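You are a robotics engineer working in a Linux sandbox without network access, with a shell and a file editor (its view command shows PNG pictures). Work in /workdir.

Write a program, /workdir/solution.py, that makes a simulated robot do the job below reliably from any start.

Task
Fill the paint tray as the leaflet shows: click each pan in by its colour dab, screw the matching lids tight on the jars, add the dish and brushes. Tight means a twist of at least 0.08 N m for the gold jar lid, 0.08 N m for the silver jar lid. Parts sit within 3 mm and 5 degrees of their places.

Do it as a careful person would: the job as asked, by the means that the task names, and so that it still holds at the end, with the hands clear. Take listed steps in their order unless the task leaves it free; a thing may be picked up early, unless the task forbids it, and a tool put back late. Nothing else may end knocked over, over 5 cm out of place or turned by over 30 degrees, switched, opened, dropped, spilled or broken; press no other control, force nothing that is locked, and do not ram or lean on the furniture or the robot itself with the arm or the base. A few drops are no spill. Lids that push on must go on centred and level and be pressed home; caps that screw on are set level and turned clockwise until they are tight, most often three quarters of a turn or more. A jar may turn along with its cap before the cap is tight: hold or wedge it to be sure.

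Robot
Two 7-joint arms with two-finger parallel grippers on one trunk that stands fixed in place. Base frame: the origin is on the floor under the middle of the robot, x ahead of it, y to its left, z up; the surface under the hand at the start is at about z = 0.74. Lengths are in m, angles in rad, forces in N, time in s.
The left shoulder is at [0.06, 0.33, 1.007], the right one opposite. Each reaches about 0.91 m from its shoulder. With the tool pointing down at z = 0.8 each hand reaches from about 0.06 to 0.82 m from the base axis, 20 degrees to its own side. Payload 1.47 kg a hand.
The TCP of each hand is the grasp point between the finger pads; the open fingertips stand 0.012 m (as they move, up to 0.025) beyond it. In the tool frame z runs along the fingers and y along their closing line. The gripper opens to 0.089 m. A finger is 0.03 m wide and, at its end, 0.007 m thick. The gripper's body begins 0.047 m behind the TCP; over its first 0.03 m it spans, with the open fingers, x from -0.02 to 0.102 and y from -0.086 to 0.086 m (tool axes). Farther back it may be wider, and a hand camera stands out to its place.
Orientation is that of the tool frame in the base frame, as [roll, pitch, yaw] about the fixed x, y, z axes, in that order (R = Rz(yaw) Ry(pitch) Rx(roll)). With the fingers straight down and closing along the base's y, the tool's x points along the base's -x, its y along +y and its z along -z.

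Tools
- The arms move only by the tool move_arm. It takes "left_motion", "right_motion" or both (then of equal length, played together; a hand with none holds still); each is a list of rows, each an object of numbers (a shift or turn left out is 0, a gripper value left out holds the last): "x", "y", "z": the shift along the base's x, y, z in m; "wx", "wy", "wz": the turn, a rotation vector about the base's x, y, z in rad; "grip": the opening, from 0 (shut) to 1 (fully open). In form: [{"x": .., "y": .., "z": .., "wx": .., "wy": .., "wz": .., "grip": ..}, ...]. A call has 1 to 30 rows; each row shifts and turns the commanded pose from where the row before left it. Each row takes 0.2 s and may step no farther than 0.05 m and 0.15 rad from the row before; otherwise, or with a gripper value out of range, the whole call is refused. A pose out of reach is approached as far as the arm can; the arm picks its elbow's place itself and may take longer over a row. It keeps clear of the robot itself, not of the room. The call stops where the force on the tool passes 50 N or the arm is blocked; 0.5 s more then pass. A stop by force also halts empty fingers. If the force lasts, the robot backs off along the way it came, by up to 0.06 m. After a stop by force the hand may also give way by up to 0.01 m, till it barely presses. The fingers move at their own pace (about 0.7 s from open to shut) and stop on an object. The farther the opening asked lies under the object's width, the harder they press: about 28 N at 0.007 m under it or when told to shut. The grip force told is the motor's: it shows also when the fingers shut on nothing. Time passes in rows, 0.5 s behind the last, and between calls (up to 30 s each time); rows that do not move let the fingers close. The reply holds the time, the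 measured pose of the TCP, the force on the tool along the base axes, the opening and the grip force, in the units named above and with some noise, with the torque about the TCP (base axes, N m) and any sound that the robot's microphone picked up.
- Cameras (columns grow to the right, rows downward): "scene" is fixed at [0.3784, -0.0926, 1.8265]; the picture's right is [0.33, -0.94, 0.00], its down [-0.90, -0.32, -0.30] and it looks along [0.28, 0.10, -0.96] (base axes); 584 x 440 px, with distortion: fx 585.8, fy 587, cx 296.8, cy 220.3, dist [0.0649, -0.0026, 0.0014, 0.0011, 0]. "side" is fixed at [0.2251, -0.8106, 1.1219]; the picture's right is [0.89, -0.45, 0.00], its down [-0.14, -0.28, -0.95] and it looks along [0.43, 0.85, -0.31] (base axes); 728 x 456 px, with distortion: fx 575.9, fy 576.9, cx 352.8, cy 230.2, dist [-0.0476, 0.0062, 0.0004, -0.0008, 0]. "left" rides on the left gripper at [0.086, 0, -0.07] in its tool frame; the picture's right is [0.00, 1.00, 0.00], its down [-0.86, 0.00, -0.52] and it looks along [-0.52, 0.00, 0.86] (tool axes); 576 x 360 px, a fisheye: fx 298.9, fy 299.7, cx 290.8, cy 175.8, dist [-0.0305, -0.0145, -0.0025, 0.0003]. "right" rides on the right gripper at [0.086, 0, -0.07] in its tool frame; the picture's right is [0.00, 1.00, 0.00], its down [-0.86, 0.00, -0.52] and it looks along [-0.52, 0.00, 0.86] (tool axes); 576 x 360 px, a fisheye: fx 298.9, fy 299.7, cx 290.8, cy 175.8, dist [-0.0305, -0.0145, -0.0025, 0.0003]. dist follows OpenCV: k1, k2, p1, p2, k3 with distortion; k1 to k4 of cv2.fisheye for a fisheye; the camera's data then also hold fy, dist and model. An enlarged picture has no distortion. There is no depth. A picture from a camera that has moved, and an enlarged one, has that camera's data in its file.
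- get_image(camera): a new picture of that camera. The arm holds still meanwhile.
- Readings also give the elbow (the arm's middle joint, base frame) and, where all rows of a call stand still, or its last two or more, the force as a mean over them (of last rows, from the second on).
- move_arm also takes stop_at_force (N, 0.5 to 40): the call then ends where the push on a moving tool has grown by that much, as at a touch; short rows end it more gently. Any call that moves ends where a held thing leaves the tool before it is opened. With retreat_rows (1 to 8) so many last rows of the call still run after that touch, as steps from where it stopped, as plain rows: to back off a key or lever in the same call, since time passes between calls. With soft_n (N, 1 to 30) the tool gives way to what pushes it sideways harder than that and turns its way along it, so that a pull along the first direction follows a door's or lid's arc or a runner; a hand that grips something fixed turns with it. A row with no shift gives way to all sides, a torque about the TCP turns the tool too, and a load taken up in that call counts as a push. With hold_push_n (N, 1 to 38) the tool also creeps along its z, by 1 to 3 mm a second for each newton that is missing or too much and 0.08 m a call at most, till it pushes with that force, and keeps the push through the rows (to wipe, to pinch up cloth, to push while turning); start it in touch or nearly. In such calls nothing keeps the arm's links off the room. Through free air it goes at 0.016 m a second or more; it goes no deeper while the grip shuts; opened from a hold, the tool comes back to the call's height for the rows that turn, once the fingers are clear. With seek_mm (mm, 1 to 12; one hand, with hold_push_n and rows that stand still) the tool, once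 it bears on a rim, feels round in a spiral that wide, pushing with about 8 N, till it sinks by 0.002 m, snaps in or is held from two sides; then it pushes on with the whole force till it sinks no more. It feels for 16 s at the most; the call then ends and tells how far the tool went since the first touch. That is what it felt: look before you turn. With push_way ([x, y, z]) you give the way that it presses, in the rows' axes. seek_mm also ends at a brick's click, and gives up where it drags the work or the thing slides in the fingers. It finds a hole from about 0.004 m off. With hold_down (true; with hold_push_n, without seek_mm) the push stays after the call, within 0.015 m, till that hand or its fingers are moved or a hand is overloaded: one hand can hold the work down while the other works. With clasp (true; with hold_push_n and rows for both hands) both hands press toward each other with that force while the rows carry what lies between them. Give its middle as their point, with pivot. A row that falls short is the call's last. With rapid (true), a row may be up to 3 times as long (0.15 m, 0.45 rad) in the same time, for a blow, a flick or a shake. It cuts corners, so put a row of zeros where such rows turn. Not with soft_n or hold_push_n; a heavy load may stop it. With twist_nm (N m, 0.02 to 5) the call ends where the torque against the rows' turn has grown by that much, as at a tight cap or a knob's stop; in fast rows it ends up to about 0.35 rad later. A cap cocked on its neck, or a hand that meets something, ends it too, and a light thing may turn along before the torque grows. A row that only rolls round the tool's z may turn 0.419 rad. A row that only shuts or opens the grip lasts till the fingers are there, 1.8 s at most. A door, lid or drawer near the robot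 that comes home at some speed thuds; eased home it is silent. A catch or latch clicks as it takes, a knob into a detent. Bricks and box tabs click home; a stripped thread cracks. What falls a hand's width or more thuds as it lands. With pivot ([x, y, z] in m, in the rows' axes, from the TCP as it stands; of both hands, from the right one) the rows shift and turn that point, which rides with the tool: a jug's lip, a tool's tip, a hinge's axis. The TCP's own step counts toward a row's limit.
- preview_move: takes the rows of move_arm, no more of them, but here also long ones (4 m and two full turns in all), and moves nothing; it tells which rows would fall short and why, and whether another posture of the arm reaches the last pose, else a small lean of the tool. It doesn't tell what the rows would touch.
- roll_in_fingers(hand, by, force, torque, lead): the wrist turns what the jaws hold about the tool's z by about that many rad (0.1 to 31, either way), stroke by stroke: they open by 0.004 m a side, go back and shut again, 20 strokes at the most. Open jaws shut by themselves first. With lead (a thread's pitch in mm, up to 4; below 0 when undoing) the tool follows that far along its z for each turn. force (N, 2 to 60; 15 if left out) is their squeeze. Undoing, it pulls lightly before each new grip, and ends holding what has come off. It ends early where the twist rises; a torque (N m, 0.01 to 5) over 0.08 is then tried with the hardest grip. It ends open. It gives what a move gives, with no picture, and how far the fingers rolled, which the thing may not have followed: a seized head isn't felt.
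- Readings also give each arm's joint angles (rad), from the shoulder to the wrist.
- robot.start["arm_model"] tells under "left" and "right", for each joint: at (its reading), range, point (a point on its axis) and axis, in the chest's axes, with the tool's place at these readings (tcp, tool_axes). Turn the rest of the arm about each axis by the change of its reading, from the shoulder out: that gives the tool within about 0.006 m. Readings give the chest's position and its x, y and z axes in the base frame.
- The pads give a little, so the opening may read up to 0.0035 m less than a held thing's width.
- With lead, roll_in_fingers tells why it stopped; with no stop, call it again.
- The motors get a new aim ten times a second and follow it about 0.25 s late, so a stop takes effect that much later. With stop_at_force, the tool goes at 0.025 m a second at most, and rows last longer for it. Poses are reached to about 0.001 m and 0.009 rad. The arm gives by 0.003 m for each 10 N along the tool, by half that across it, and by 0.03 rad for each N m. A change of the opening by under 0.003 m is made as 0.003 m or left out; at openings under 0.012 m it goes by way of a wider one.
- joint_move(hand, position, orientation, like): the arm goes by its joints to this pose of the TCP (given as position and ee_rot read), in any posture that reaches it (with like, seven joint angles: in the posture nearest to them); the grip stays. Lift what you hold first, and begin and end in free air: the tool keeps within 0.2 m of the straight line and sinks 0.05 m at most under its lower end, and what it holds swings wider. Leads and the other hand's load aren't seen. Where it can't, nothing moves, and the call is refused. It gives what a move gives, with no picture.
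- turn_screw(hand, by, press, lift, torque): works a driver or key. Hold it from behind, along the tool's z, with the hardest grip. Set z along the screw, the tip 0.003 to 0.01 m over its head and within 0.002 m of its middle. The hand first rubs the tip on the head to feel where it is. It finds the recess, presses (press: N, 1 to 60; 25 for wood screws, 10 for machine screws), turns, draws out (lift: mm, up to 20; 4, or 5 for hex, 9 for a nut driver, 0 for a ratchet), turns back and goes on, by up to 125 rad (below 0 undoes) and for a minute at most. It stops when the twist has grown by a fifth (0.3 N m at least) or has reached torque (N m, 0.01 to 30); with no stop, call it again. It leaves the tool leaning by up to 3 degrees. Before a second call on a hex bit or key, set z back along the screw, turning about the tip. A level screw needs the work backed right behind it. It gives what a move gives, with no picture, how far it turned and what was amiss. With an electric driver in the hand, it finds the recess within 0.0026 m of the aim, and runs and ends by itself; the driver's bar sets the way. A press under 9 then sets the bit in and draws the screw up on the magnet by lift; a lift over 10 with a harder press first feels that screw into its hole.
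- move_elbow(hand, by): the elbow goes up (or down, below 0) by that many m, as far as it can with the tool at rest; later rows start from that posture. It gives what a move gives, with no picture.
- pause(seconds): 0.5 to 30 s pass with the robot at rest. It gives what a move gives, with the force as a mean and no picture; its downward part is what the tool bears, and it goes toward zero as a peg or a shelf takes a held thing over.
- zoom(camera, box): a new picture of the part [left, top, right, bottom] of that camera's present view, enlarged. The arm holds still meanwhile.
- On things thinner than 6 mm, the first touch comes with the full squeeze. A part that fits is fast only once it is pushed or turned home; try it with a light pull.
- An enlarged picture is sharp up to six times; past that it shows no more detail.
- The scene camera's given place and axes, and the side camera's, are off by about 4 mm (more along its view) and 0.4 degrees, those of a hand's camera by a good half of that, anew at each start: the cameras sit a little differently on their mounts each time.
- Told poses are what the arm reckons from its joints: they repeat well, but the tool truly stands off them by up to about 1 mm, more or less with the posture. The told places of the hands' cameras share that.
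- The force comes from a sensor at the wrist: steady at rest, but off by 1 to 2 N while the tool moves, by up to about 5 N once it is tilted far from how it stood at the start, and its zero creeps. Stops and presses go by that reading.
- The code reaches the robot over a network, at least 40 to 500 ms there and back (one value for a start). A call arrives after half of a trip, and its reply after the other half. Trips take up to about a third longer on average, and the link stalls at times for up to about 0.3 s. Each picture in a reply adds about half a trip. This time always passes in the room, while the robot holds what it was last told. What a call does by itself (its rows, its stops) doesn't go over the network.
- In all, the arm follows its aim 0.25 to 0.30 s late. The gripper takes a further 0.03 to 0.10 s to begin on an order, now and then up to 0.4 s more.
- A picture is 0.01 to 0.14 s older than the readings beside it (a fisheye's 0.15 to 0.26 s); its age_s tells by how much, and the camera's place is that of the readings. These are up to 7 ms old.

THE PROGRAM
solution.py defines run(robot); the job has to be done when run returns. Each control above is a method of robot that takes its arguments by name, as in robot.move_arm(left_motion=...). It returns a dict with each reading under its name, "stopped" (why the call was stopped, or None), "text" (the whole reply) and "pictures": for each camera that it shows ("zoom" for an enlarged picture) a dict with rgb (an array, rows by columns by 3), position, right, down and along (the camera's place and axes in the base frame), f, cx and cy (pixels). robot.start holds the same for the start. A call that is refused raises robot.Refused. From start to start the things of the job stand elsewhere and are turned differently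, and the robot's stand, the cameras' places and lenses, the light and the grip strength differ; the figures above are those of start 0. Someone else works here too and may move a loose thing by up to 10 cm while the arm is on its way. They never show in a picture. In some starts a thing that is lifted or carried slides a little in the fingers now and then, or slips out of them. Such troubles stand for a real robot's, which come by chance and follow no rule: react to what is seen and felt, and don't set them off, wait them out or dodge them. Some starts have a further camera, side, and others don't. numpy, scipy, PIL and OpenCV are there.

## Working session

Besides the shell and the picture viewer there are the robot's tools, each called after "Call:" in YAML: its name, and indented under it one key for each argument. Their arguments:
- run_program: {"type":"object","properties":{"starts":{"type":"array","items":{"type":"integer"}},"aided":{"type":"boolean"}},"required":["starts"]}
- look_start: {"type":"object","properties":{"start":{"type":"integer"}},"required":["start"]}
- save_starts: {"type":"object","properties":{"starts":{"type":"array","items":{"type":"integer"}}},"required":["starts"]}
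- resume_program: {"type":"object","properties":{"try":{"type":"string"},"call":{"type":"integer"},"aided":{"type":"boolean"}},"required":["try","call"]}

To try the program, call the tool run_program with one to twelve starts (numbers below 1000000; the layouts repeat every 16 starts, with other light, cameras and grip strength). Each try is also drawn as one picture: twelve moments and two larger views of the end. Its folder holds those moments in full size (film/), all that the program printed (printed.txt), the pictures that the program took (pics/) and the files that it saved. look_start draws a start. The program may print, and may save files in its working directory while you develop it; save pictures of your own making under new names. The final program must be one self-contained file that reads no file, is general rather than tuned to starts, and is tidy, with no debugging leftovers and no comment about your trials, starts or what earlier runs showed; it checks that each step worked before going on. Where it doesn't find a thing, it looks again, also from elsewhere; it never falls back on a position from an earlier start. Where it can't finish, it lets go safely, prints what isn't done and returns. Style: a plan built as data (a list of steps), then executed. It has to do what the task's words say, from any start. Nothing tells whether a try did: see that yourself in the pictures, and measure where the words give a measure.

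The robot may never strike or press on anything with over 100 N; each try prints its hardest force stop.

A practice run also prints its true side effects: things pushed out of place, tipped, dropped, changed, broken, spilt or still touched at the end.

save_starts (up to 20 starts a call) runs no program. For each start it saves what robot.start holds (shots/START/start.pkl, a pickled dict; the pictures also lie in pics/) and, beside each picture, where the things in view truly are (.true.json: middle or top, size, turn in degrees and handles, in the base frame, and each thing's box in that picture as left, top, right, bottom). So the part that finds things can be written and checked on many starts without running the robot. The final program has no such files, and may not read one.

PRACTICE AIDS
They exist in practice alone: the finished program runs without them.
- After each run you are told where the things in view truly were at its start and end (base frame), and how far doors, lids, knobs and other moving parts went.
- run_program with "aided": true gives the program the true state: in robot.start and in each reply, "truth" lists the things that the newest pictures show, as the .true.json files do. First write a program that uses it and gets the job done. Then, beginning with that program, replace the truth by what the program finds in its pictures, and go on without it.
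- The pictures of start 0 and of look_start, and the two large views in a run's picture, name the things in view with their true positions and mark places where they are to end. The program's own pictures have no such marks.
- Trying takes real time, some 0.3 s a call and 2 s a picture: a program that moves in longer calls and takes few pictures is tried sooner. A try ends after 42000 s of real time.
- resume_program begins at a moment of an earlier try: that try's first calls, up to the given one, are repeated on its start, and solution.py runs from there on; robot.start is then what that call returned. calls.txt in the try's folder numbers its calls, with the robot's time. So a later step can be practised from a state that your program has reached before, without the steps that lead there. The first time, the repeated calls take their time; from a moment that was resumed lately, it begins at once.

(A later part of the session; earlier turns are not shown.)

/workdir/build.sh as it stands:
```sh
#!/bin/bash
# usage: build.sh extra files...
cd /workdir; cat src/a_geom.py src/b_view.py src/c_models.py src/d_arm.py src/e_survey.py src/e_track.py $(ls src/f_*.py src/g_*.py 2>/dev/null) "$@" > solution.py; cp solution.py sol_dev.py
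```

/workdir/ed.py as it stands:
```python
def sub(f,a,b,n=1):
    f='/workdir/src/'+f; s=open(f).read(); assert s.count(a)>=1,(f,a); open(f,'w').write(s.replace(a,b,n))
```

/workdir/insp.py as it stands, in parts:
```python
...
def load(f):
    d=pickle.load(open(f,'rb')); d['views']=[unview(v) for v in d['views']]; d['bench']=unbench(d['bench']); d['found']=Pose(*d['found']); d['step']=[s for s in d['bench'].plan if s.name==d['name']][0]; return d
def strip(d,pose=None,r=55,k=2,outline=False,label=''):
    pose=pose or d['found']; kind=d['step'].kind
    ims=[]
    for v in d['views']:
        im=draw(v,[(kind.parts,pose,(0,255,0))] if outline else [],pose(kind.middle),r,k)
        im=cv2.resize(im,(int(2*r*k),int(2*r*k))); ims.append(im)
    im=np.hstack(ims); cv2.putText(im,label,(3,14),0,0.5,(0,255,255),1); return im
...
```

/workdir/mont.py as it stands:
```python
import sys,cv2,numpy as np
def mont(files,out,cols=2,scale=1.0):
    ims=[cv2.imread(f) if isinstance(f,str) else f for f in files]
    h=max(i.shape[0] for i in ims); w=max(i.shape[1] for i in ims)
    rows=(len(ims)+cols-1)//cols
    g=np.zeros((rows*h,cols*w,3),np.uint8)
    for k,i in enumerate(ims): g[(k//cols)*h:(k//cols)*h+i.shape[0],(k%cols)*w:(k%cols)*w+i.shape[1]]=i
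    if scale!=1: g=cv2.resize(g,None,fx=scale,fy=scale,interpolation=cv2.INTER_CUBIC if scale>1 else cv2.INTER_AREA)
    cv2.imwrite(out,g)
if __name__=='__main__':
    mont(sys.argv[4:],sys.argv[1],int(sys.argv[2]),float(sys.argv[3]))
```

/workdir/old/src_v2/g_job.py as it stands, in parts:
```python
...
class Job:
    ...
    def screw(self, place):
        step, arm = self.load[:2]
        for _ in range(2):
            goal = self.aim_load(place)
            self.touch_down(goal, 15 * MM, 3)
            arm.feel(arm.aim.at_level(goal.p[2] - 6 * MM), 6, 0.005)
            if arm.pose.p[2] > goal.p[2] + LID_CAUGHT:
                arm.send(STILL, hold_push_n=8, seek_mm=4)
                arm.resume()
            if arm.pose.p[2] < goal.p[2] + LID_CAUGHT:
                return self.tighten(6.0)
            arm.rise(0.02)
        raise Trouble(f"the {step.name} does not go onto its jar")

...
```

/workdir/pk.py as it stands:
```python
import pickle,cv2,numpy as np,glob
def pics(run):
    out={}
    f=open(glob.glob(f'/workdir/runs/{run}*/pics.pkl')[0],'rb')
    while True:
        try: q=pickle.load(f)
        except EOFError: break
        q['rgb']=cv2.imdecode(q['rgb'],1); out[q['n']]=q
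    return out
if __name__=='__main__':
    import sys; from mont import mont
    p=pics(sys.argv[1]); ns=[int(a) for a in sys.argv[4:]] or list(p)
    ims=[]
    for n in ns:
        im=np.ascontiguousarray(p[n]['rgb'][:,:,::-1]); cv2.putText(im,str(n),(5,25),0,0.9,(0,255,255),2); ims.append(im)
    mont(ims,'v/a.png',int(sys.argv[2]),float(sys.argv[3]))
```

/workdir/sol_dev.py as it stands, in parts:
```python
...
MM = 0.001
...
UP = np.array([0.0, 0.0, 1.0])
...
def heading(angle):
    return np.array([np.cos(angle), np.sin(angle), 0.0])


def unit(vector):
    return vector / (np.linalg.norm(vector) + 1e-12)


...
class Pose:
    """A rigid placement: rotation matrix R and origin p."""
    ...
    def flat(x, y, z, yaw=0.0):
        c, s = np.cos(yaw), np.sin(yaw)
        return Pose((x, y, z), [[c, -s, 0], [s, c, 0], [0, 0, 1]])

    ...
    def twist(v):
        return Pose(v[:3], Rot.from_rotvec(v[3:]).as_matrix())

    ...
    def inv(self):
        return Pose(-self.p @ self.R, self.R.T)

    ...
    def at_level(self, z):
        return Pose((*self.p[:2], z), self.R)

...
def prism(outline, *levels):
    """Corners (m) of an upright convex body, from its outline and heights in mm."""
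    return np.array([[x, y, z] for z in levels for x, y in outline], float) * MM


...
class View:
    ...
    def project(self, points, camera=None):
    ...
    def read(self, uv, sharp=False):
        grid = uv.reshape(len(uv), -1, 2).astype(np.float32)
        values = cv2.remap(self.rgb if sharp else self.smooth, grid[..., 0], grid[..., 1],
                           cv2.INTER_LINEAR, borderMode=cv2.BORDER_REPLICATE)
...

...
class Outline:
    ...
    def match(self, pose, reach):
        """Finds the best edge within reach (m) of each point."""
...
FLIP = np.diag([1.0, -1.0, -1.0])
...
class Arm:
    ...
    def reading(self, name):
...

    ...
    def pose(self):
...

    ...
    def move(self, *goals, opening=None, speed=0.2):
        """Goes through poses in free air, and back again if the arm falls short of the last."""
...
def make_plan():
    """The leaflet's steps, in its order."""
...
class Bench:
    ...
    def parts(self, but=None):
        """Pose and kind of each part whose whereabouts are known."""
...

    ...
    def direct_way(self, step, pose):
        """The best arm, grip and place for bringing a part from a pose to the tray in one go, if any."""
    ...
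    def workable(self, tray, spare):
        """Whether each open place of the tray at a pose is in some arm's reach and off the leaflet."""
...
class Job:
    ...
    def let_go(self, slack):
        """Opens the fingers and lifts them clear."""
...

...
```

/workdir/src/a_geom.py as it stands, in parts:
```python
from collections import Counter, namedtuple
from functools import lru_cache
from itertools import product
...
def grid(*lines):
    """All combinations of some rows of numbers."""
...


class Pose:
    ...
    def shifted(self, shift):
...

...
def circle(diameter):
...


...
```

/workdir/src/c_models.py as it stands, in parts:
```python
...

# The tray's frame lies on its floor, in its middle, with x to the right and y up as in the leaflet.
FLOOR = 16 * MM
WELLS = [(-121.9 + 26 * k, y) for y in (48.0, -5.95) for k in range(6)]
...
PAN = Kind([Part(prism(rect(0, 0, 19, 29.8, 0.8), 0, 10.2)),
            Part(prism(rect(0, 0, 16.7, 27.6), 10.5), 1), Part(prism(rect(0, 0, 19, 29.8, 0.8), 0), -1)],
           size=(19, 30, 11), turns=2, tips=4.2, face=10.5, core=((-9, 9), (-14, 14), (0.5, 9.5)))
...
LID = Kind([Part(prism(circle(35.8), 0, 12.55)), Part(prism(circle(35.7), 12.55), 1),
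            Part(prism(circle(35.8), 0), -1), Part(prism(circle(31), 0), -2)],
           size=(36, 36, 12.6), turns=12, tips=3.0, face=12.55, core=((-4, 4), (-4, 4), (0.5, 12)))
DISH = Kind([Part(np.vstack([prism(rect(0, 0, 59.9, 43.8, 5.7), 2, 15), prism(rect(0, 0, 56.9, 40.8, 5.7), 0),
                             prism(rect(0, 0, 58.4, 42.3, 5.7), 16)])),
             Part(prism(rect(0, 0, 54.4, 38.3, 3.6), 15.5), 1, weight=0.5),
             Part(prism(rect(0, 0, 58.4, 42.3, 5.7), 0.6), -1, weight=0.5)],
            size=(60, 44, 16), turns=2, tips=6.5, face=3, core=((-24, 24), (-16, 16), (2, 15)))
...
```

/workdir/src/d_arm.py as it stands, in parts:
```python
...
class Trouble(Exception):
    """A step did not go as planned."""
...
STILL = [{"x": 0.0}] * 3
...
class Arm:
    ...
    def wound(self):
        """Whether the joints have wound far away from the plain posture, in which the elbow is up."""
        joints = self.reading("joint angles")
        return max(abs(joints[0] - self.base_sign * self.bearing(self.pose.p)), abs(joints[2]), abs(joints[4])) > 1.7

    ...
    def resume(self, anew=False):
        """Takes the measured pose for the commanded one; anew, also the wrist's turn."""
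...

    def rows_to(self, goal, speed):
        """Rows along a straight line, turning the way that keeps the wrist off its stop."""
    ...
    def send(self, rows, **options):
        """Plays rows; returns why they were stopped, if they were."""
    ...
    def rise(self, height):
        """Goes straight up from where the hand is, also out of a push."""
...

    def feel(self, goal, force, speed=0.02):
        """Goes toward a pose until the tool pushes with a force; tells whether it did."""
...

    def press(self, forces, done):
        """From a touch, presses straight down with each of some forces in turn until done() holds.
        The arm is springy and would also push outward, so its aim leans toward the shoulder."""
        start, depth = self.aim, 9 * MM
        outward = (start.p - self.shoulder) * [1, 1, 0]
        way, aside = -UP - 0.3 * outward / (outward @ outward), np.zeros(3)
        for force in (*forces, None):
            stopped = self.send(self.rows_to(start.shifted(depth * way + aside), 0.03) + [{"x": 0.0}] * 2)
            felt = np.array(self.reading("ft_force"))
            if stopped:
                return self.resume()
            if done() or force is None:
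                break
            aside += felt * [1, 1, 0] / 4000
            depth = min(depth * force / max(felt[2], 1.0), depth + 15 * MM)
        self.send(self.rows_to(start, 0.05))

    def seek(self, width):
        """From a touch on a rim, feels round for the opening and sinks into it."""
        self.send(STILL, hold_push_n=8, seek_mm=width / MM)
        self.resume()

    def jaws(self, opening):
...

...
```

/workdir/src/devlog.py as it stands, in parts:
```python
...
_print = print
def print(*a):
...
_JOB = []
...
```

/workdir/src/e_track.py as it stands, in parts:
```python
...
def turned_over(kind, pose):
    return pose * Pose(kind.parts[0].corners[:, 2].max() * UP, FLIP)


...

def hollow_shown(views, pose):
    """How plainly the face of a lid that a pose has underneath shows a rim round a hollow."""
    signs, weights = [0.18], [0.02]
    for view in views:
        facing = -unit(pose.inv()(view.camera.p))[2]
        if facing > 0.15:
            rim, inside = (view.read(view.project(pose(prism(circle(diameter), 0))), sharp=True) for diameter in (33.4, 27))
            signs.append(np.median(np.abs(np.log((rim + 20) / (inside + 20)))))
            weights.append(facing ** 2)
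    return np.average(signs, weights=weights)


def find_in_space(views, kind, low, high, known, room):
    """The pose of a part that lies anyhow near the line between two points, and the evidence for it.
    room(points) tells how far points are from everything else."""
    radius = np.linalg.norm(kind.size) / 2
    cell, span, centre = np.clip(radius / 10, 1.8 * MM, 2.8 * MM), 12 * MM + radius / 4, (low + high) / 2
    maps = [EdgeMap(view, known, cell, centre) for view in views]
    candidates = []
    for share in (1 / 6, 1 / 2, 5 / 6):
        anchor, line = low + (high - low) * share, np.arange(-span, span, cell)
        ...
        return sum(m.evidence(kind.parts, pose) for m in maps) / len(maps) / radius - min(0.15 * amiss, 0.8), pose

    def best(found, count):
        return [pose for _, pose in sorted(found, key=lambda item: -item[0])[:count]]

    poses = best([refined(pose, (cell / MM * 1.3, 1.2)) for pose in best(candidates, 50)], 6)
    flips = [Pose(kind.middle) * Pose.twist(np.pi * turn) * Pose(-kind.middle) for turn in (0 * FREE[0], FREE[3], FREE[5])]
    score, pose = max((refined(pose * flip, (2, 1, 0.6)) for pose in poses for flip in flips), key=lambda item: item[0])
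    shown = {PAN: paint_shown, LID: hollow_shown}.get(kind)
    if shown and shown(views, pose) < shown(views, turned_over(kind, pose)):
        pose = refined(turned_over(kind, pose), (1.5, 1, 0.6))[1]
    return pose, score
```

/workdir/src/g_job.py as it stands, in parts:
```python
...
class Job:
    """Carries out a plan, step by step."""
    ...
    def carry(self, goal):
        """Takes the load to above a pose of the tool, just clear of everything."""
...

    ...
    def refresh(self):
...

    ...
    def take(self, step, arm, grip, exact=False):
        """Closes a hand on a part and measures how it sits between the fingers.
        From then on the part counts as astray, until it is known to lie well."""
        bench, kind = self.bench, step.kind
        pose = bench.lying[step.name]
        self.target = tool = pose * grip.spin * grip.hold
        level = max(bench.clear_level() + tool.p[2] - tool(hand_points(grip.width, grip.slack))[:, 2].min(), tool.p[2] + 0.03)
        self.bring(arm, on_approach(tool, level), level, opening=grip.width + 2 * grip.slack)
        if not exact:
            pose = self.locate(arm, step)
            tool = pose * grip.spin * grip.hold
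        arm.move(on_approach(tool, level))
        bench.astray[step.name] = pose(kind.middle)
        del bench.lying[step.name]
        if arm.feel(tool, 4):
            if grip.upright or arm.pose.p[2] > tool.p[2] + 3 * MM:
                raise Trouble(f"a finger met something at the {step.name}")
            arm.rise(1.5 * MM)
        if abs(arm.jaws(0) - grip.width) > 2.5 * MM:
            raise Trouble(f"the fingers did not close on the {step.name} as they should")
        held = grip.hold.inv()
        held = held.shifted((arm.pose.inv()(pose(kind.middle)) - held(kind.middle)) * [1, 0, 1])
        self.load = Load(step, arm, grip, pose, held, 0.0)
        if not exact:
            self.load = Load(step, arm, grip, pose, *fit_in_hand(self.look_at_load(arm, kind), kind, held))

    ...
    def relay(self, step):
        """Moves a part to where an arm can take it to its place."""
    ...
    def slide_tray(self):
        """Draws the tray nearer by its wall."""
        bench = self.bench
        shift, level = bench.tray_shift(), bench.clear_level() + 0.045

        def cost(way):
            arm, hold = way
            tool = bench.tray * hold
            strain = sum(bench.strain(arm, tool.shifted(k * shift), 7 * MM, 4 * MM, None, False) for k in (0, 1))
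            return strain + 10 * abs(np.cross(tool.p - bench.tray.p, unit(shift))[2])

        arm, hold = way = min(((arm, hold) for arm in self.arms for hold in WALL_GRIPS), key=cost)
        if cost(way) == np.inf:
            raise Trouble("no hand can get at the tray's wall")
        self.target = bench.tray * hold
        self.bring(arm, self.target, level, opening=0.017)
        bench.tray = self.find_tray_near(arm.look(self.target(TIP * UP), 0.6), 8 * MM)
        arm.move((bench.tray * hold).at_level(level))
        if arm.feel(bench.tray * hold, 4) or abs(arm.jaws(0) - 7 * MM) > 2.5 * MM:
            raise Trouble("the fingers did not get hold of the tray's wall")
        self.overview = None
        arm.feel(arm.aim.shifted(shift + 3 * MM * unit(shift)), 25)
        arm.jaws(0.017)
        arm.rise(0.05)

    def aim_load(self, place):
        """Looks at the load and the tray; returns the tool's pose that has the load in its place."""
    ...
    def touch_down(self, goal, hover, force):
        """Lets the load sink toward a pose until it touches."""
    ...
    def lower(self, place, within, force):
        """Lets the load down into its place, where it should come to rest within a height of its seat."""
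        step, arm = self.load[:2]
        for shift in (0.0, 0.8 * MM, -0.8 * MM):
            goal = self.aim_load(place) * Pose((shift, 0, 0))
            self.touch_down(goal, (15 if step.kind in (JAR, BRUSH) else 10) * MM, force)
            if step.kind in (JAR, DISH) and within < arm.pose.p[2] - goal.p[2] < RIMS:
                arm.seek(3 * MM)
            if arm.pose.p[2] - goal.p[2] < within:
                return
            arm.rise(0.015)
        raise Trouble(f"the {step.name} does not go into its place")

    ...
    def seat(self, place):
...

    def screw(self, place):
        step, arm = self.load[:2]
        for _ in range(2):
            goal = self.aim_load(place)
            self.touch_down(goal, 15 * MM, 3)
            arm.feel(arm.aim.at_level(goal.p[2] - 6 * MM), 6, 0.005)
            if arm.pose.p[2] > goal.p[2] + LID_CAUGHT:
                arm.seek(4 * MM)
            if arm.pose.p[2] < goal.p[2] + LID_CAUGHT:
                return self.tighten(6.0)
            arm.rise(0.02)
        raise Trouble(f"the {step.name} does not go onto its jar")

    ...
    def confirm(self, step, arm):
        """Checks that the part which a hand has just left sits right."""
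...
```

View /workdir/v/a.png

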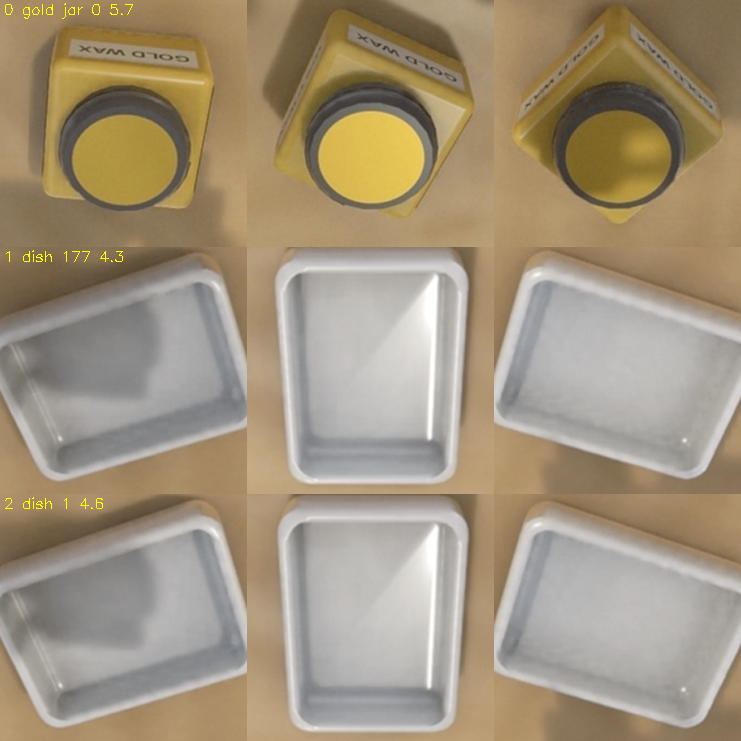

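```bash
cd /workdir; cat > t9.py <<'E'
from off import *
import insp,glob
ims=[]
for f in sorted(glob.glob('runs/*/insp_*.pkl')):
    try:
        d=pickle.load(open(f,'rb'))
        if d['name']!='dish' or d['score']<1: continue
        d=insp.load(f)
    except Exception as e: print(f,e); continue
    def sign(pose):
        S,W=[],[]
        for v in d['views']:
            facing=unit(pose.inv()(v.camera.p))[2]
            if facing>0.15:
                rim,ins=(v.read(v.project(pose(prism(o,16))),sharp=True) for o in (ring(56.4,40.3),ring(49,33)))
                S.append(np.median(np.abs(np.log((rim+20)/(ins+20))))); W.append(facing**2)
        return round(np.average(S,weights=W),3) if S else None
    ring=lambda a,b:[(x*a/2,k*b/2) for x in np.linspace(-.7,.7,12) for k in (-1,1)]+[(k*a/2,y*b/2) for y in np.linspace(-.6,.6,8) for k in (-1,1)]
    p=d['found']; print(len(ims),f[5:],round(np.degrees(p.lean)),round(d['score'],1),sign(p),sign(p*Pose(16*MM*UP,FLIP)))
    im=insp.strip(d,r=100,k=0.7,label=str(len(ims))); ims.append(im)
mont(ims,'v/a.png',3,1)
E
python3 t9.py
cat > t10.py <<'E'
import re,glob,numpy as np,pickle
s=pickle.load(open('shots/0/start.pkl','rb')); sg={h:np.sign(s['arm_model'][h]['axis'][0][2]) for h in ('left','right')}
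rows=[]
for run in sorted(glob.glob('runs/031_*')):
    P={}
    f=open(run+'/pics.pkl','rb')
    while True:
        try: q=pickle.load(f)
        except EOFError: break
        q.pop('rgb'); P[q['n']]=q
    log=open(run+'/log.txt').read().split('\n')
    for i,l in enumerate(log):
        m=re.match(r'\s+c(\d+) pic (left|right)',l)
        if m and 'fit locate' in log[i+1]:
            q=P[int(m[1])]; h=m[2]; j=q['state'][h+'_joint angles']; p=q['state'][h+'_position']
            b=np.arctan2(p[1]-(0.33 if h=='left' else -0.33),p[0]-0.06)
            rows.append((h=='left',p[0],p[1],j[0]-sg[h]*b,j[1],j[2],j[4],'join' in log[i-2]))
r=np.array(rows); np.set_printoptions(precision=2,suppress=True,linewidth=150)
w=np.abs(r[:,[3,5,6]]).max(1); print(sg,np.histogram(w,[0,.4,.8,1,1.2,1.4,1.7,9])[0]); print(r[w>1.25][:14]); print(r[r[:,7]>0][:10])
E
python3 t10.py
```

```text
0 029_start17/insp_0981.pkl 0 1.7 0.243 None
1 030_start20/insp_0575.pkl 0 4.7 0.321 None
2 030_start30/insp_0569.pkl 89 3.6 0.229 0.092
3 030_start30/insp_0600.pkl 0 4.9 0.353 None
4 031_start40/insp_0464.pkl 11 3.7 0.314 None
5 031_start40/insp_0490.pkl 0 4.4 0.296 None
6 031_start42/insp_0561.pkl 177 4.3 None 0.29
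7 031_start42/insp_0584.pkl 1 4.6 0.308 None
{'left': np.float64(-1.0), 'right': np.float64(1.0)} [118  77  23   6   2   1   0]
[[ 0.    0.49 -0.3   1.28  0.36 -1.28  0.52  0.  ]
 [ 0.    0.46 -0.33  1.66 -0.76 -1.64 -0.99  0.  ]]
[[ 1.    0.56  0.38  0.09  0.35 -0.09  0.05  1.  ]
 [ 0.    0.57  0.12 -0.16  0.94  0.27 -0.24  1.  ]
 [ 1.    0.73  0.17  0.01  0.95 -0.01  0.01  1.  ]
 [ 0.    0.63 -0.04 -0.17  0.78  0.23 -0.19  1.  ]
 [ 0.    0.69 -0.08 -0.17  0.93  0.28 -0.25  1.  ]]
```

View /workdir/v/a.png

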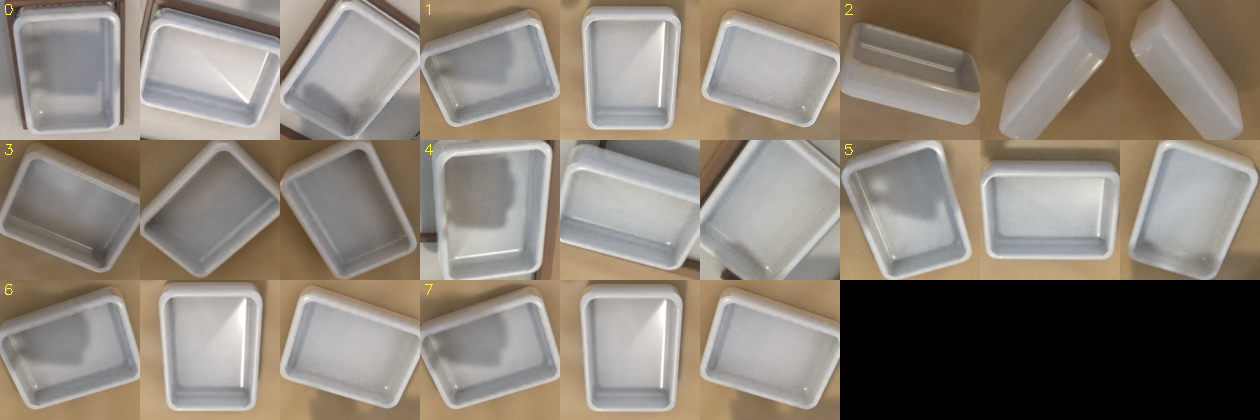

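```bash
cd /workdir; python3 - <<'E'
from ed import sub
s=open('src/e_track.py').read()
a=s.index('def hollow_shown'); b=s.index('def find_in_space')
s=s[:a]+'''def hollow_shown(normal, rim, inside, views, pose):
    """How plainly one face of a part shows a rim round a hollow, by pairs of points on the rim and inside it."""
    signs, weights = [0.17], [0.02]
    for view in views:
        facing = unit(pose.inv()(view.camera.p) - rim.mean(0)) @ normal
        if facing > 0.15:
            outer, inner = (view.read(view.project(pose(ring)), sharp=True) for ring in (rim, inside))
            signs.append(np.median(np.abs(np.log((outer + 20) / (inner + 20)))))
            weights.append(facing ** 2)
    return np.average(signs, weights=weights)


SIDES = np.vstack([grid(np.linspace(-0.7, 0.7, 12), (-1, 1)), grid((-1, 1), np.linspace(-0.6, 0.6, 8))])
RIGHT_WAY_UP = {PAN: paint_shown,  # signs by which to tell a part from its like turned over
                LID: partial(hollow_shown, -UP, prism(circle(33.4), 0), prism(circle(27), 0)),
                DISH: partial(hollow_shown, UP, prism(SIDES * (28.2, 20.2), 16), prism(SIDES * (24.5, 16.5), 16))}


'''+s[b:]
open('src/e_track.py','w').write(s)
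sub('e_track.py','shown = {PAN: paint_shown, LID: hollow_shown}.get(kind)','shown = RIGHT_WAY_UP.get(kind)')
sub('e_track.py','pose * Pose(kind.parts[0].corners[:, 2].max() * UP, FLIP)','pose * Pose(kind.parts[0].corners[:, 2].max() * UP, FLIP)')
sub('a_geom.py','from functools import lru_cache','from functools import lru_cache, partial')
sub('d_arm.py','abs(joints[4])) > 1.7','abs(joints[4])) > 1.25')
sub('d_arm.py','''    def press(self, forces, done):''','''    def descend(self, goal, play):
        """Goes down to a pose, or to just above a touch within some play of it; tells whether that worked."""
        if self.feel(goal, 4):
            if self.pose.p[2] >= goal.p[2] + play:
                return False
            self.rise(1.2 * MM)
        return True

    def press(self, forces, done):''')
sub('g_job.py','''        if arm.feel(tool, 4):
            if grip.upright or arm.pose.p[2] > tool.p[2] + 3 * MM:
                raise Trouble(f"a finger met something at the {step.name}")
            arm.rise(1.5 * MM)
''','''        if not arm.descend(tool, (1 if grip.upright else 3) * MM):
            raise Trouble(f"a finger met something at the {step.name}")
''')
sub('g_job.py','if arm.feel(bench.tray * hold, 4) or abs(arm.jaws(0) - 7 * MM) > 2.5 * MM:','if not arm.descend(bench.tray * hold, 2 * MM) or abs(arm.jaws(0) - WALL) > 2.5 * MM:')
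sub('g_job.py','tool.shifted(k * shift), 7 * MM, 4 * MM, None, False)','tool.shifted(k * shift), WALL, 4 * MM, None, False)')
sub('c_models.py','FLOOR = 16 * MM','FLOOR, WALL = 16 * MM, 6 * MM  # its height above the table, and the thickness of the wall round it')
sub('c_models.py','# The tray\'s frame lies on its floor','# The tray\'s frame lies on its floor')
E
sed -i 's/# its height above the table, and the thickness of the wall round it/# the height of that floor, and the thickness of the wall round it/' src/c_models.py
cat > t9.py <<'E'
from off import *
import insp,glob
for f in sorted(glob.glob('runs/*/insp_*.pkl')):
    d=pickle.load(open(f,'rb'))
    if d['name'].split()[-1] not in ('dish','lid') or d['score']<1: continue
    d=insp.load(f); k=d['step'].kind; p=d['found']
    print(f[5:],d['name'],round(np.degrees(p.lean)),'%.2f %.2f'%(RIGHT_WAY_UP[k](d['views'],p),RIGHT_WAY_UP[k](d['views'],turned_over(k,p))))
E
python3 t9.py; grep -h -A3 "seek" runs/031_start4[014]/log.txt | grep -E "seek" | cut -c1-330
```

```text
029_start17/insp_0501.pkl gold lid 173 0.43 0.17
029_start17/insp_0529.pkl gold lid 88 0.08 0.38
029_start17/insp_0557.pkl gold lid 180 0.50 0.17
029_start17/insp_0584.pkl gold lid 87 0.17 0.35
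029_start17/insp_0611.pkl gold lid 180 0.49 0.17
029_start17/insp_0652.pkl gold lid 91 0.29 0.07
029_start17/insp_0679.pkl gold lid 2 0.17 0.04
029_start17/insp_0729.pkl silver lid 180 0.57 0.17
029_start17/insp_0756.pkl silver lid 87 0.17 0.31
029_start17/insp_0786.pkl silver lid 179 0.54 0.17
029_start17/insp_0813.pkl silver lid 87 0.17 0.33
029_start17/insp_0843.pkl silver lid 180 0.51 0.17
029_start17/insp_0884.pkl silver lid 90 0.35 0.08
029_start17/insp_0914.pkl silver lid 88 0.29 0.08
029_start17/insp_0981.pkl dish 0 0.25 0.17
030_start20/insp_0575.pkl dish 0 0.33 0.17
030_start30/insp_0569.pkl dish 89 0.22 0.11
030_start30/insp_0600.pkl dish 0 0.35 0.17
031_start40/insp_0464.pkl dish 11 0.31 0.17
031_start40/insp_0490.pkl dish 0 0.30 0.17
031_start42/insp_0561.pkl dish 177 0.17 0.28
031_start42/insp_0584.pkl dish 1 0.31 0.17
  c504 1077.2 move l n=3 hold_=8 seek_=3.0 [0.5594, -0.1344, 0.7877] [-1.502  0.009] F [6.2, -2.9, 6.7] w 0.0439 27.7 j7 -0.5 el 1.11 the left tool went since the first touch: [-0.0101, -0.0001, 0.0001]
  c436 791.9 move r n=3 hold_=8 seek_=3.0 [0.5438, -0.2488, 0.7926] [1.581 0.023] F [-0.5, -0.3, 0.5] w 0.0439 27.6 j7 -1.3 el 1.27 the right tool went since the first touch: [-0.0035, -0.0006, 0.0002] stop 3 (right hand): it sank and bears again, or is held from two sides; the commanded pose is now the measured one
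  c468 849.0 move r n=3 hold_=8 seek_=3.0 [0.5423, -0.247, 0.7873] [-1.614  0.003] F [0.4, -0.9, -0.2] w 0.0439 27.5 j7 1.8 el 1.26 the right tool went since the first touch: [-0.0008, 0.0008, -0.0051] stop 3 (right hand): it sank and bears again, or is held from two sides; the commanded pose is now the measured one
  c439 796.9 move r n=3 hold_=8 seek_=3.0 [0.4508, 0.0422, 0.7868] [0.3   0.005] F [-1.9, 2.4, 1.2] w 0.044 27.5 j7 0.6 el 1.24 the right tool went since the first touch: [-0.0051, -0.0097, -0.0047] stop 3 (right hand): it sank and bears again, or is held from two sides; the commanded pose is now the measured one
```

```bash
cd /workdir; python3 - <<'E'
from ed import sub
sub('d_arm.py','''    def seek(self, width):
        """From a touch on a rim, feels round for the opening and sinks into it."""
        self.send(STILL, hold_push_n=8, seek_mm=width / MM)
        self.resume()
''','''    def stir(self):
        """From a touch on a rim, leans on it lightly and goes round a small spiral until the load sinks."""
        level, middle = self.pose.p[2], self.aim.shifted(-3 * MM * UP)
        for angle in np.arange(0.0, 14.0, 0.9):
            self.send(self.rows_to(middle.shifted((0.8 + 0.12 * angle) * MM * heading(angle)), 0.02))
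            if self.pose.p[2] < level - 1.6 * MM:
                break
''')
sub('g_job.py','''                arm.seek(3 * MM)
''','''                arm.stir()
                arm.feel(arm.aim.at_level(goal.p[2] - 6 * MM), force, 0.01)
''')
sub('g_job.py','''                arm.seek(4 * MM)
''','''                arm.send(STILL, hold_push_n=8, seek_mm=4)
                arm.resume()
''')
E
cat > src/exp5.py <<'E'

def run(robot):
    job = Job(robot, make_plan()); _JOB[:] = [job]; bench = job.bench
    job.refresh()
    if not bench.workable(bench.tray, 0): job.slide_tray(); job.refresh()
    for name in ('dish', 'gold jar'):
        step = next(s for s in job.plan if s.name == name)
        if not bench.direct_way(step, bench.lying[name]): job.relay(step)
        arm, grip, place = bench.direct_way(step, bench.lying[name])
        job.take(step, arm, grip); job.carry(bench.tray * place * grip.hold)
        for dx, dy, dw in [(0, 0, 0), (1.6, 0, 0), (-1.6, 0, 0), (0, 1.6, 0), (0, -1.6, 0), (1.3, 1.3, 0), (-1.3, 1.0, 0.015), (0.5, -0.5, -0.025)][:8 if name == 'dish' else 5]:
            try:
                goal = job.aim_load(place) * Pose.flat(dx * MM, dy * MM, 0, dw); t0 = bench.tray; n0 = _N[0]
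                job.touch_down(goal, 15 * MM, 6); h0 = arm.pose.p[2] - goal.p[2]; n0 = _N[0]
                if h0 > 1.8 * MM:
                    arm.stir(); arm.feel(arm.aim.at_level(goal.p[2] - 6 * MM), 6, 0.01)
                h1 = arm.pose.p[2] - goal.p[2]; n = _N[0] - n0; at = (goal.inv() * arm.pose).p
                arm.rise(0.035); job.aim_load(place)
                _print(name, dx, dy, dw, 'h %.1f -> %.1f calls %d' % (h0 / MM, h1 / MM, n), 'went', (at[:2] / MM).round(1), 'tray moved', ((t0.inv() * bench.tray * step.place).p - step.place.p)[:2].round(4) / MM)
            except Trouble as t:
                _print(t); return
        job.seat(place); job.confirm(step, arm)
E
./build.sh src/devlog.py src/exp5.py
```

```text
(no output)
```

Call:
run_program:
  starts: [24,33,36]

```text
start 24: the program ran to its end; ended at 319 s after 272 calls; force stops 0; side effects: none; picture: runs/032_start24/film.png
truly, at the start (base frame, m): paint tray middle [0.602, -0.034, 0.755], turned -85.0 degrees; gold wax jar middle [0.501, -0.381, 0.757], turned 178.0 degrees; silver wax jar middle [0.331, -0.098, 0.757], turned -56.0 degrees; mixing dish middle [0.59, -0.464, 0.748], turned -41.0 degrees; blue paintbrush middle [0.689, -0.34, 0.756], turned -90.0 degrees; blue paintbrush middle [0.731, -0.34, 0.756], turned -90.0 degrees; white paint pan middle [0.56, 0.388, 0.746], turned -97.0 degrees; yellow paint pan middle [0.652, 0.326, 0.746], turned -101.0 degrees; orange paint pan middle [0.821, 0.091, 0.746], turned -85.0 degrees; red paint pan middle [0.706, 0.201, 0.746], turned -92.0 degrees; pink paint pan middle [0.737, 0.35, 0.746], turned 65.0 degrees; purple paint pan middle [0.441, 0.04, 0.746], turned -118.0 degrees; blue paint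 pan middle [0.62, 0.178, 0.746], turned -68.0 degrees; teal paint pan middle [0.476, 0.19, 0.746], turned -106.0 degrees; green paint pan middle [0.762, 0.091, 0.746], turned -174.0 degrees; brown paint pan middle [0.538, 0.232, 0.746], turned -16.0 degrees
truly, at the end (base frame, m): paint tray middle [0.6, -0.034, 0.755], turned -86.0 degrees; gold wax jar middle [0.652, -0.085, 0.773], turned -176.0 degrees; silver wax jar middle [0.331, -0.098, 0.757], turned -56.0 degrees; mixing dish middle [0.567, -0.135, 0.764], turned 94.0 degrees; blue paintbrush middle [0.689, -0.34, 0.756], turned -90.0 degrees; blue paintbrush middle [0.731, -0.34, 0.756], turned -90.0 degrees; white paint pan middle [0.56, 0.388, 0.746], turned -97.0 degrees; yellow paint pan middle [0.652, 0.326, 0.746], turned -101.0 degrees; orange paint pan middle [0.821, 0.091, 0.746], turned -85.0 degrees; red paint pan middle [0.706, 0.201, 0.746], turned -92.0 degrees; pink paint pan middle [0.737, 0.35, 0.746], turned 65.0 degrees; purple paint pan middle [0.441, 0.04, 0.746], turned -118.0 degrees; blue paint pan middle [0.62, 0.178, 0.746], turned -68.0 degrees; teal paint pan middle [0.476, 0.19, 0.746], turned -106.0 degrees; green paint pan middle [0.762, 0.091, 0.746], turned -174.0 degrees; brown paint pan middle [0.538, 0.232, 0.746], turned -16.0 degrees
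dish 0 0 0 h 4.8 -> 0.2 calls 13 went [-0.5 -1.3] tray moved [ 0.3 -1.1]
dish 1.6 0 0 h 4.7 -> 4.4 calls 17 went [0.8 1.2] tray moved [-0.3  0. ]
dish -1.6 0 0 h 5.2 -> 5.3 calls 17 went [0.9 2.6] tray moved [0.1 0.1]
dish 0 1.6 0 h 4.9 -> 5.1 calls 17 went [0.7 2.6] tray moved [0.6 0.7]
dish 0 -1.6 0 h 5.1 -> 0.1 calls 2 went [-0.1  1.4] tray moved [-0.  0.]
dish 1.3 1.3 0 h 4.5 -> 4.5 calls 17 went [0.4 0.1] tray moved [-0.1  0.4]
dish -1.3 1.0 0.015 h 5.1 -> 4.9 calls 17 went [2.2 3.4] tray moved [0.1 0.5]
dish 0.5 -0.5 -0.025 h 4.8 -> 4.6 calls 17 went [1.9 1.2] tray moved [-0.3 -0. ]
gold jar 0 0 0 h 0.0 -> 0.0 calls 0 went [0.8 0. ] tray moved [-0.2 -0.4]
gold jar 1.6 0 0 h 8.1 -> 0.0 calls 2 went [-0.5  0. ] tray moved [0.3 0.3]
gold jar -1.6 0 0 h 0.0 -> 0.0 calls 0 went [ 1.4 -0.1] tray moved [-1.  -1.4]
gold jar 0 1.6 0 h -0.2 -> -0.2 calls 0 went [ 0.6 -0.9] tray moved [-0.2 -0.3]
gold jar 0 -1.6 0 h -0.1 -> -0.1 calls 0 went [0.1 1.2] tray moved [-0.2 -0.1]

start 33: the program ran to its end; ended at 388 s after 268 calls; force stops 0; side effects: none; picture: runs/032_start33/film.png
truly, at the start (base frame, m): paint tray middle [0.576, -0.092, 0.755], turned -89.0 degrees; gold wax jar middle [0.407, -0.388, 0.757], turned 20.0 degrees; silver wax jar middle [0.486, -0.301, 0.757], turned 140.0 degrees; mixing dish middle [0.448, -0.521, 0.748], turned -171.0 degrees; blue paintbrush middle [0.689, -0.39, 0.756], turned -90.0 degrees; blue paintbrush middle [0.731, -0.39, 0.756], turned -90.0 degrees; white paint pan middle [0.735, 0.365, 0.746], turned -77.0 degrees; yellow paint pan middle [0.408, 0.173, 0.746], turned -88.0 degrees; orange paint pan middle [0.741, 0.082, 0.746], turned -92.0 degrees; red paint pan middle [0.613, 0.119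, 0.746], turned -120.0 degrees; pink paint pan middle [0.683, 0.191, 0.746], turned 127.0 degrees; purple paint pan middle [0.531, 0.131, 0.746], turned 99.0 degrees; blue paint pan middle [0.754, 0.239, 0.746], turned 34.0 degrees; teal paint pan middle [0.548, 0.201, 0.746], turned 25.0 degrees; green paint pan middle [0.734, 0.022, 0.746], turned 5.0 degrees; brown paint pan middle [0.618, 0.424, 0.746], turned -49.0 degrees
truly, at the end (base frame, m): paint tray middle [0.575, -0.092, 0.755], turned -90.0 degrees; gold wax jar middle [0.624, -0.146, 0.773], turned 1.0 degrees; silver wax jar middle [0.486, -0.301, 0.757], turned 140.0 degrees; mixing dish middle [0.537, -0.191, 0.764], turned -89.0 degrees; blue paintbrush middle [0.689, -0.39, 0.756], turned -90.0 degrees; blue paintbrush middle [0.731, -0.39, 0.756], turned -90.0 degrees; white paint pan middle [0.735, 0.365, 0.746], turned -77.0 degrees; yellow paint pan middle [0.408, 0.173, 0.746], turned -88.0 degrees; orange paint pan middle [0.741, 0.082, 0.746], turned -92.0 degrees; red paint pan middle [0.613, 0.119, 0.746], turned -120.0 degrees; pink paint pan middle [0.683, 0.191, 0.746], turned 127.0 degrees; purple paint pan middle [0.531, 0.131, 0.746], turned 99.0 degrees; blue paint pan middle [0.754, 0.239, 0.746], turned 34.0 degrees; teal paint pan middle [0.548, 0.201, 0.746], turned 25.0 degrees; green paint pan middle [0.734, 0.022, 0.746], turned 5.0 degrees; brown paint pan middle [0.618, 0.424, 0.746], turned -49.0 degrees
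dish 0 0 0 h -0.4 -> -0.4 calls 0 went [0.1 0. ] tray moved [-0.1  0.2]
dish 1.6 0 0 h 4.9 -> 0.1 calls 15 went [-1.8  1.1] tray moved [0.1 0.3]
dish -1.6 0 0 h 5.1 -> 5.0 calls 17 went [1.6 2. ] tray moved [-0.1 -0.1]
dish 0 1.6 0 h 4.7 -> 4.7 calls 17 went [0.9 2.3] tray moved [ 0.3 -0.2]
dish 0 -1.6 0 h 4.8 -> -0.1 calls 3 went [0.9 1.1] tray moved [-0.2 -0.1]
dish 1.3 1.3 0 h 4.7 -> 4.8 calls 17 went [2.1 2. ] tray moved [-0.3  0.1]
dish -1.3 1.0 0.015 h 4.9 -> 4.9 calls 17 went [1.2 2.8] tray moved [0.2 0.2]
dish 0.5 -0.5 -0.025 h 4.5 -> 4.5 calls 17 went [1.2 0.9] tray moved [-0.1 -0.1]
gold jar 0 0 0 h 0.2 -> 0.2 calls 0 went [ 1.1 -0.2] tray moved [-0.3  0. ]
gold jar 1.6 0 0 h 0.2 -> 0.2 calls 0 went [-0.4  0.3] tray moved [0.1 0.2]
gold jar -1.6 0 0 h 0.3 -> 0.3 calls 0 went [1.5 0.2] tray moved [ 0.2 -0.5]
gold jar 0 1.6 0 h 0.3 -> 0.3 calls 0 went [-0.2 -1. ] tray moved [ 0.1 -0. ]
gold jar 0 -1.6 0 h 11.1 -> 0.1 calls 14 went [0.3 1.3] tray moved [-0.  -0.1]

start 36: the program ran to its end; ended at 355 s after 265 calls; force stops 0; side effects: none; picture: runs/032_start36/film.png
truly, at the start (base frame, m): paint tray middle [0.581, -0.003, 0.755], turned 1.0 degrees; gold wax jar middle [0.575, -0.319, 0.757], turned 91.0 degrees; silver wax jar middle [0.595, -0.253, 0.757], turned -70.0 degrees; mixing dish middle [0.517, -0.517, 0.748], turned 63.0 degrees; blue paintbrush middle [0.739, -0.29, 0.756], turned -90.0 degrees; blue paintbrush middle [0.781, -0.29, 0.756], turned -90.0 degrees; white paint pan middle [0.745, 0.447, 0.746], turned -92.0 degrees; yellow paint pan middle [0.521, 0.266, 0.746], turned -168.0 degrees; orange paint pan middle [0.824, 0.27, 0.746], turned -12.0 degrees; red paint pan middle [0.748, 0.238,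 0.746], turned -105.0 degrees; pink paint pan middle [0.849, 0.4, 0.746], turned 62.0 degrees; purple paint pan middle [0.616, 0.222, 0.746], turned -178.0 degrees; blue paint pan middle [0.605, 0.367, 0.746], turned -32.0 degrees; teal paint pan middle [0.691, 0.168, 0.746], turned -88.0 degrees; green paint pan middle [0.792, 0.199, 0.746], turned -92.0 degrees; brown paint pan middle [0.55, 0.431, 0.746], turned 20.0 degrees
truly, at the end (base frame, m): paint tray middle [0.581, -0.004, 0.755], turned 1.0 degrees; gold wax jar middle [0.635, 0.046, 0.773], turned 91.0 degrees; silver wax jar middle [0.595, -0.253, 0.757], turned -70.0 degrees; mixing dish middle [0.679, -0.042, 0.764], turned 1.0 degrees; blue paintbrush middle [0.739, -0.29, 0.756], turned -90.0 degrees; blue paintbrush middle [0.781, -0.29, 0.756], turned -90.0 degrees; white paint pan middle [0.745, 0.447, 0.746], turned -92.0 degrees; yellow paint pan middle [0.521, 0.266, 0.746], turned -168.0 degrees; orange paint pan middle [0.824, 0.27, 0.746], turned -12.0 degrees; red paint pan middle [0.748, 0.238, 0.746], turned -105.0 degrees; pink paint pan middle [0.849, 0.4, 0.746], turned 62.0 degrees; purple paint pan middle [0.616, 0.222, 0.746], turned -178.0 degrees; blue paint pan middle [0.605, 0.367, 0.746], turned -32.0 degrees; teal paint pan middle [0.691, 0.168, 0.746], turned -88.0 degrees; green paint pan middle [0.792, 0.199, 0.746], turned -92.0 degrees; brown paint pan middle [0.55, 0.431, 0.746], turned 20.0 degrees
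dish 0 0 0 h 0.1 -> 0.1 calls 0 went [ 0.8 -0. ] tray moved [ 0.6 -0.4]
dish 1.6 0 0 h 4.9 -> 4.9 calls 17 went [ 2.6 -0.3] tray moved [0. 0.]
dish -1.6 0 0 h 5.1 -> -0.0 calls 16 went [ 2.2 -0.4] tray moved [0.3 0.1]
dish 0 1.6 0 h 5.0 -> -0.1 calls 12 went [-0.3 -1.3] tray moved [-0.5 -0.2]
dish 0 -1.6 0 h 5.2 -> 5.1 calls 17 went [ 1.9 -1.3] tray moved [0.  0.1]
dish 1.3 1.3 0 h 5.0 -> -0.1 calls 13 went [-1.2 -0.2] tray moved [-0.2 -0.7]
dish -1.3 1.0 0.015 h 4.8 -> -0.0 calls 10 went [ 1.3 -1. ] tray moved [-0.1 -0.2]
dish 0.5 -0.5 -0.025 h 4.9 -> 4.8 calls 17 went [ 1.2 -1.1] tray moved [0.6 0.4]
gold jar 0 0 0 h 0.0 -> 0.0 calls 0 went [ 0.6 -0.7] tray moved [ 0.2 -0. ]
gold jar 1.6 0 0 h 9.7 -> 0.0 calls 8 went [-0.8  0.8] tray moved [-0.  -0.1]
gold jar -1.6 0 0 h 0.0 -> 0.0 calls 0 went [1.  0.1] tray moved [-0.2 -0. ]
gold jar 0 1.6 0 h -0.2 -> -0.2 calls 0 went [-0.2 -0.8] tray moved [-0.2 -0.2]
gold jar 0 -1.6 0 h 10.9 -> -0.3 calls 2 went [1. 1.] tray moved [-0.2  0.2]
```

```bash
cd /workdir; cat > src/exp5.py <<'E'

def tilt_in(self, goal):
    step, arm, _, _, held, _ = self.load
    length, width, _ = step.kind.size
    corner = held * Pose((-length / 2, -width / 2, 0))
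    def tilted(shift, height, tilt):
        return goal * corner * Pose.twist(np.array([shift, shift, height, tilt / width, -tilt / length, 0]) * MM) * corner.inv()
    arm.move(tilted(2.5, 0, 4.5).at_level(arm.aim.p[2]))
    out = [arm.feel(tilted(2.5, 10, 4.5), 4), arm.feel(tilted(2.5, 2.0, 4.5), 4, 0.01)]
    for stage in ((-1.5, 2.0, 4.5), (-1.5, 2.5, 0)):
        out.append(arm.feel(tilted(*stage), 12, 0.006))
    arm.feel(tilted(-1.0, -6, 0), 6, 0.01)
    return [int(o) for o in out]

def run(robot):
    job = Job(robot, make_plan()); _JOB[:] = [job]; bench = job.bench
    job.refresh()
    if not bench.workable(bench.tray, 0): job.slide_tray(); job.refresh()
    for name in ('dish',):
        step = next(s for s in job.plan if s.name == name)
        if not bench.direct_way(step, bench.lying[name]): job.relay(step)
        arm, grip, place = bench.direct_way(step, bench.lying[name])
        job.take(step, arm, grip); job.carry(bench.tray * place * grip.hold)
        for dx, dy, dw in [(0, 0, 0), (1.4, 0, 0), (-1.4, 0, 0), (0, 1.4, 0), (0, -1.4, 0), (1.2, 1.2, 0), (-1.2, 1.0, 0.015), (0.5, -0.5, -0.02), (0, 0, 0.02)]:
            try:
                goal = job.aim_load(place) * Pose.flat(dx * MM, dy * MM, 0, dw); t0 = bench.tray; n0 = _N[0]
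                out = tilt_in(job, goal)
                h1 = arm.pose.p[2] - goal.p[2]; at = (goal.inv() * arm.pose).p; F = arm.reading('ft_force')
                arm.rise(0.035); job.aim_load(place)
                _print(dx, dy, dw, out, 'h %.1f' % (h1 / MM), F, 'tray', ((t0.inv() * bench.tray * step.place).p - step.place.p)[:2].round(4) / MM, '%.1f' % np.degrees((t0.inv() * bench.tray).yaw))
            except Trouble as t:
                _print(t); return
        tilt_in(job, job.aim_load(place)); job.let_go(4 * MM); job.confirm(step, arm)
E
./build.sh src/devlog.py src/exp5.py
```

```text
(no output)
```

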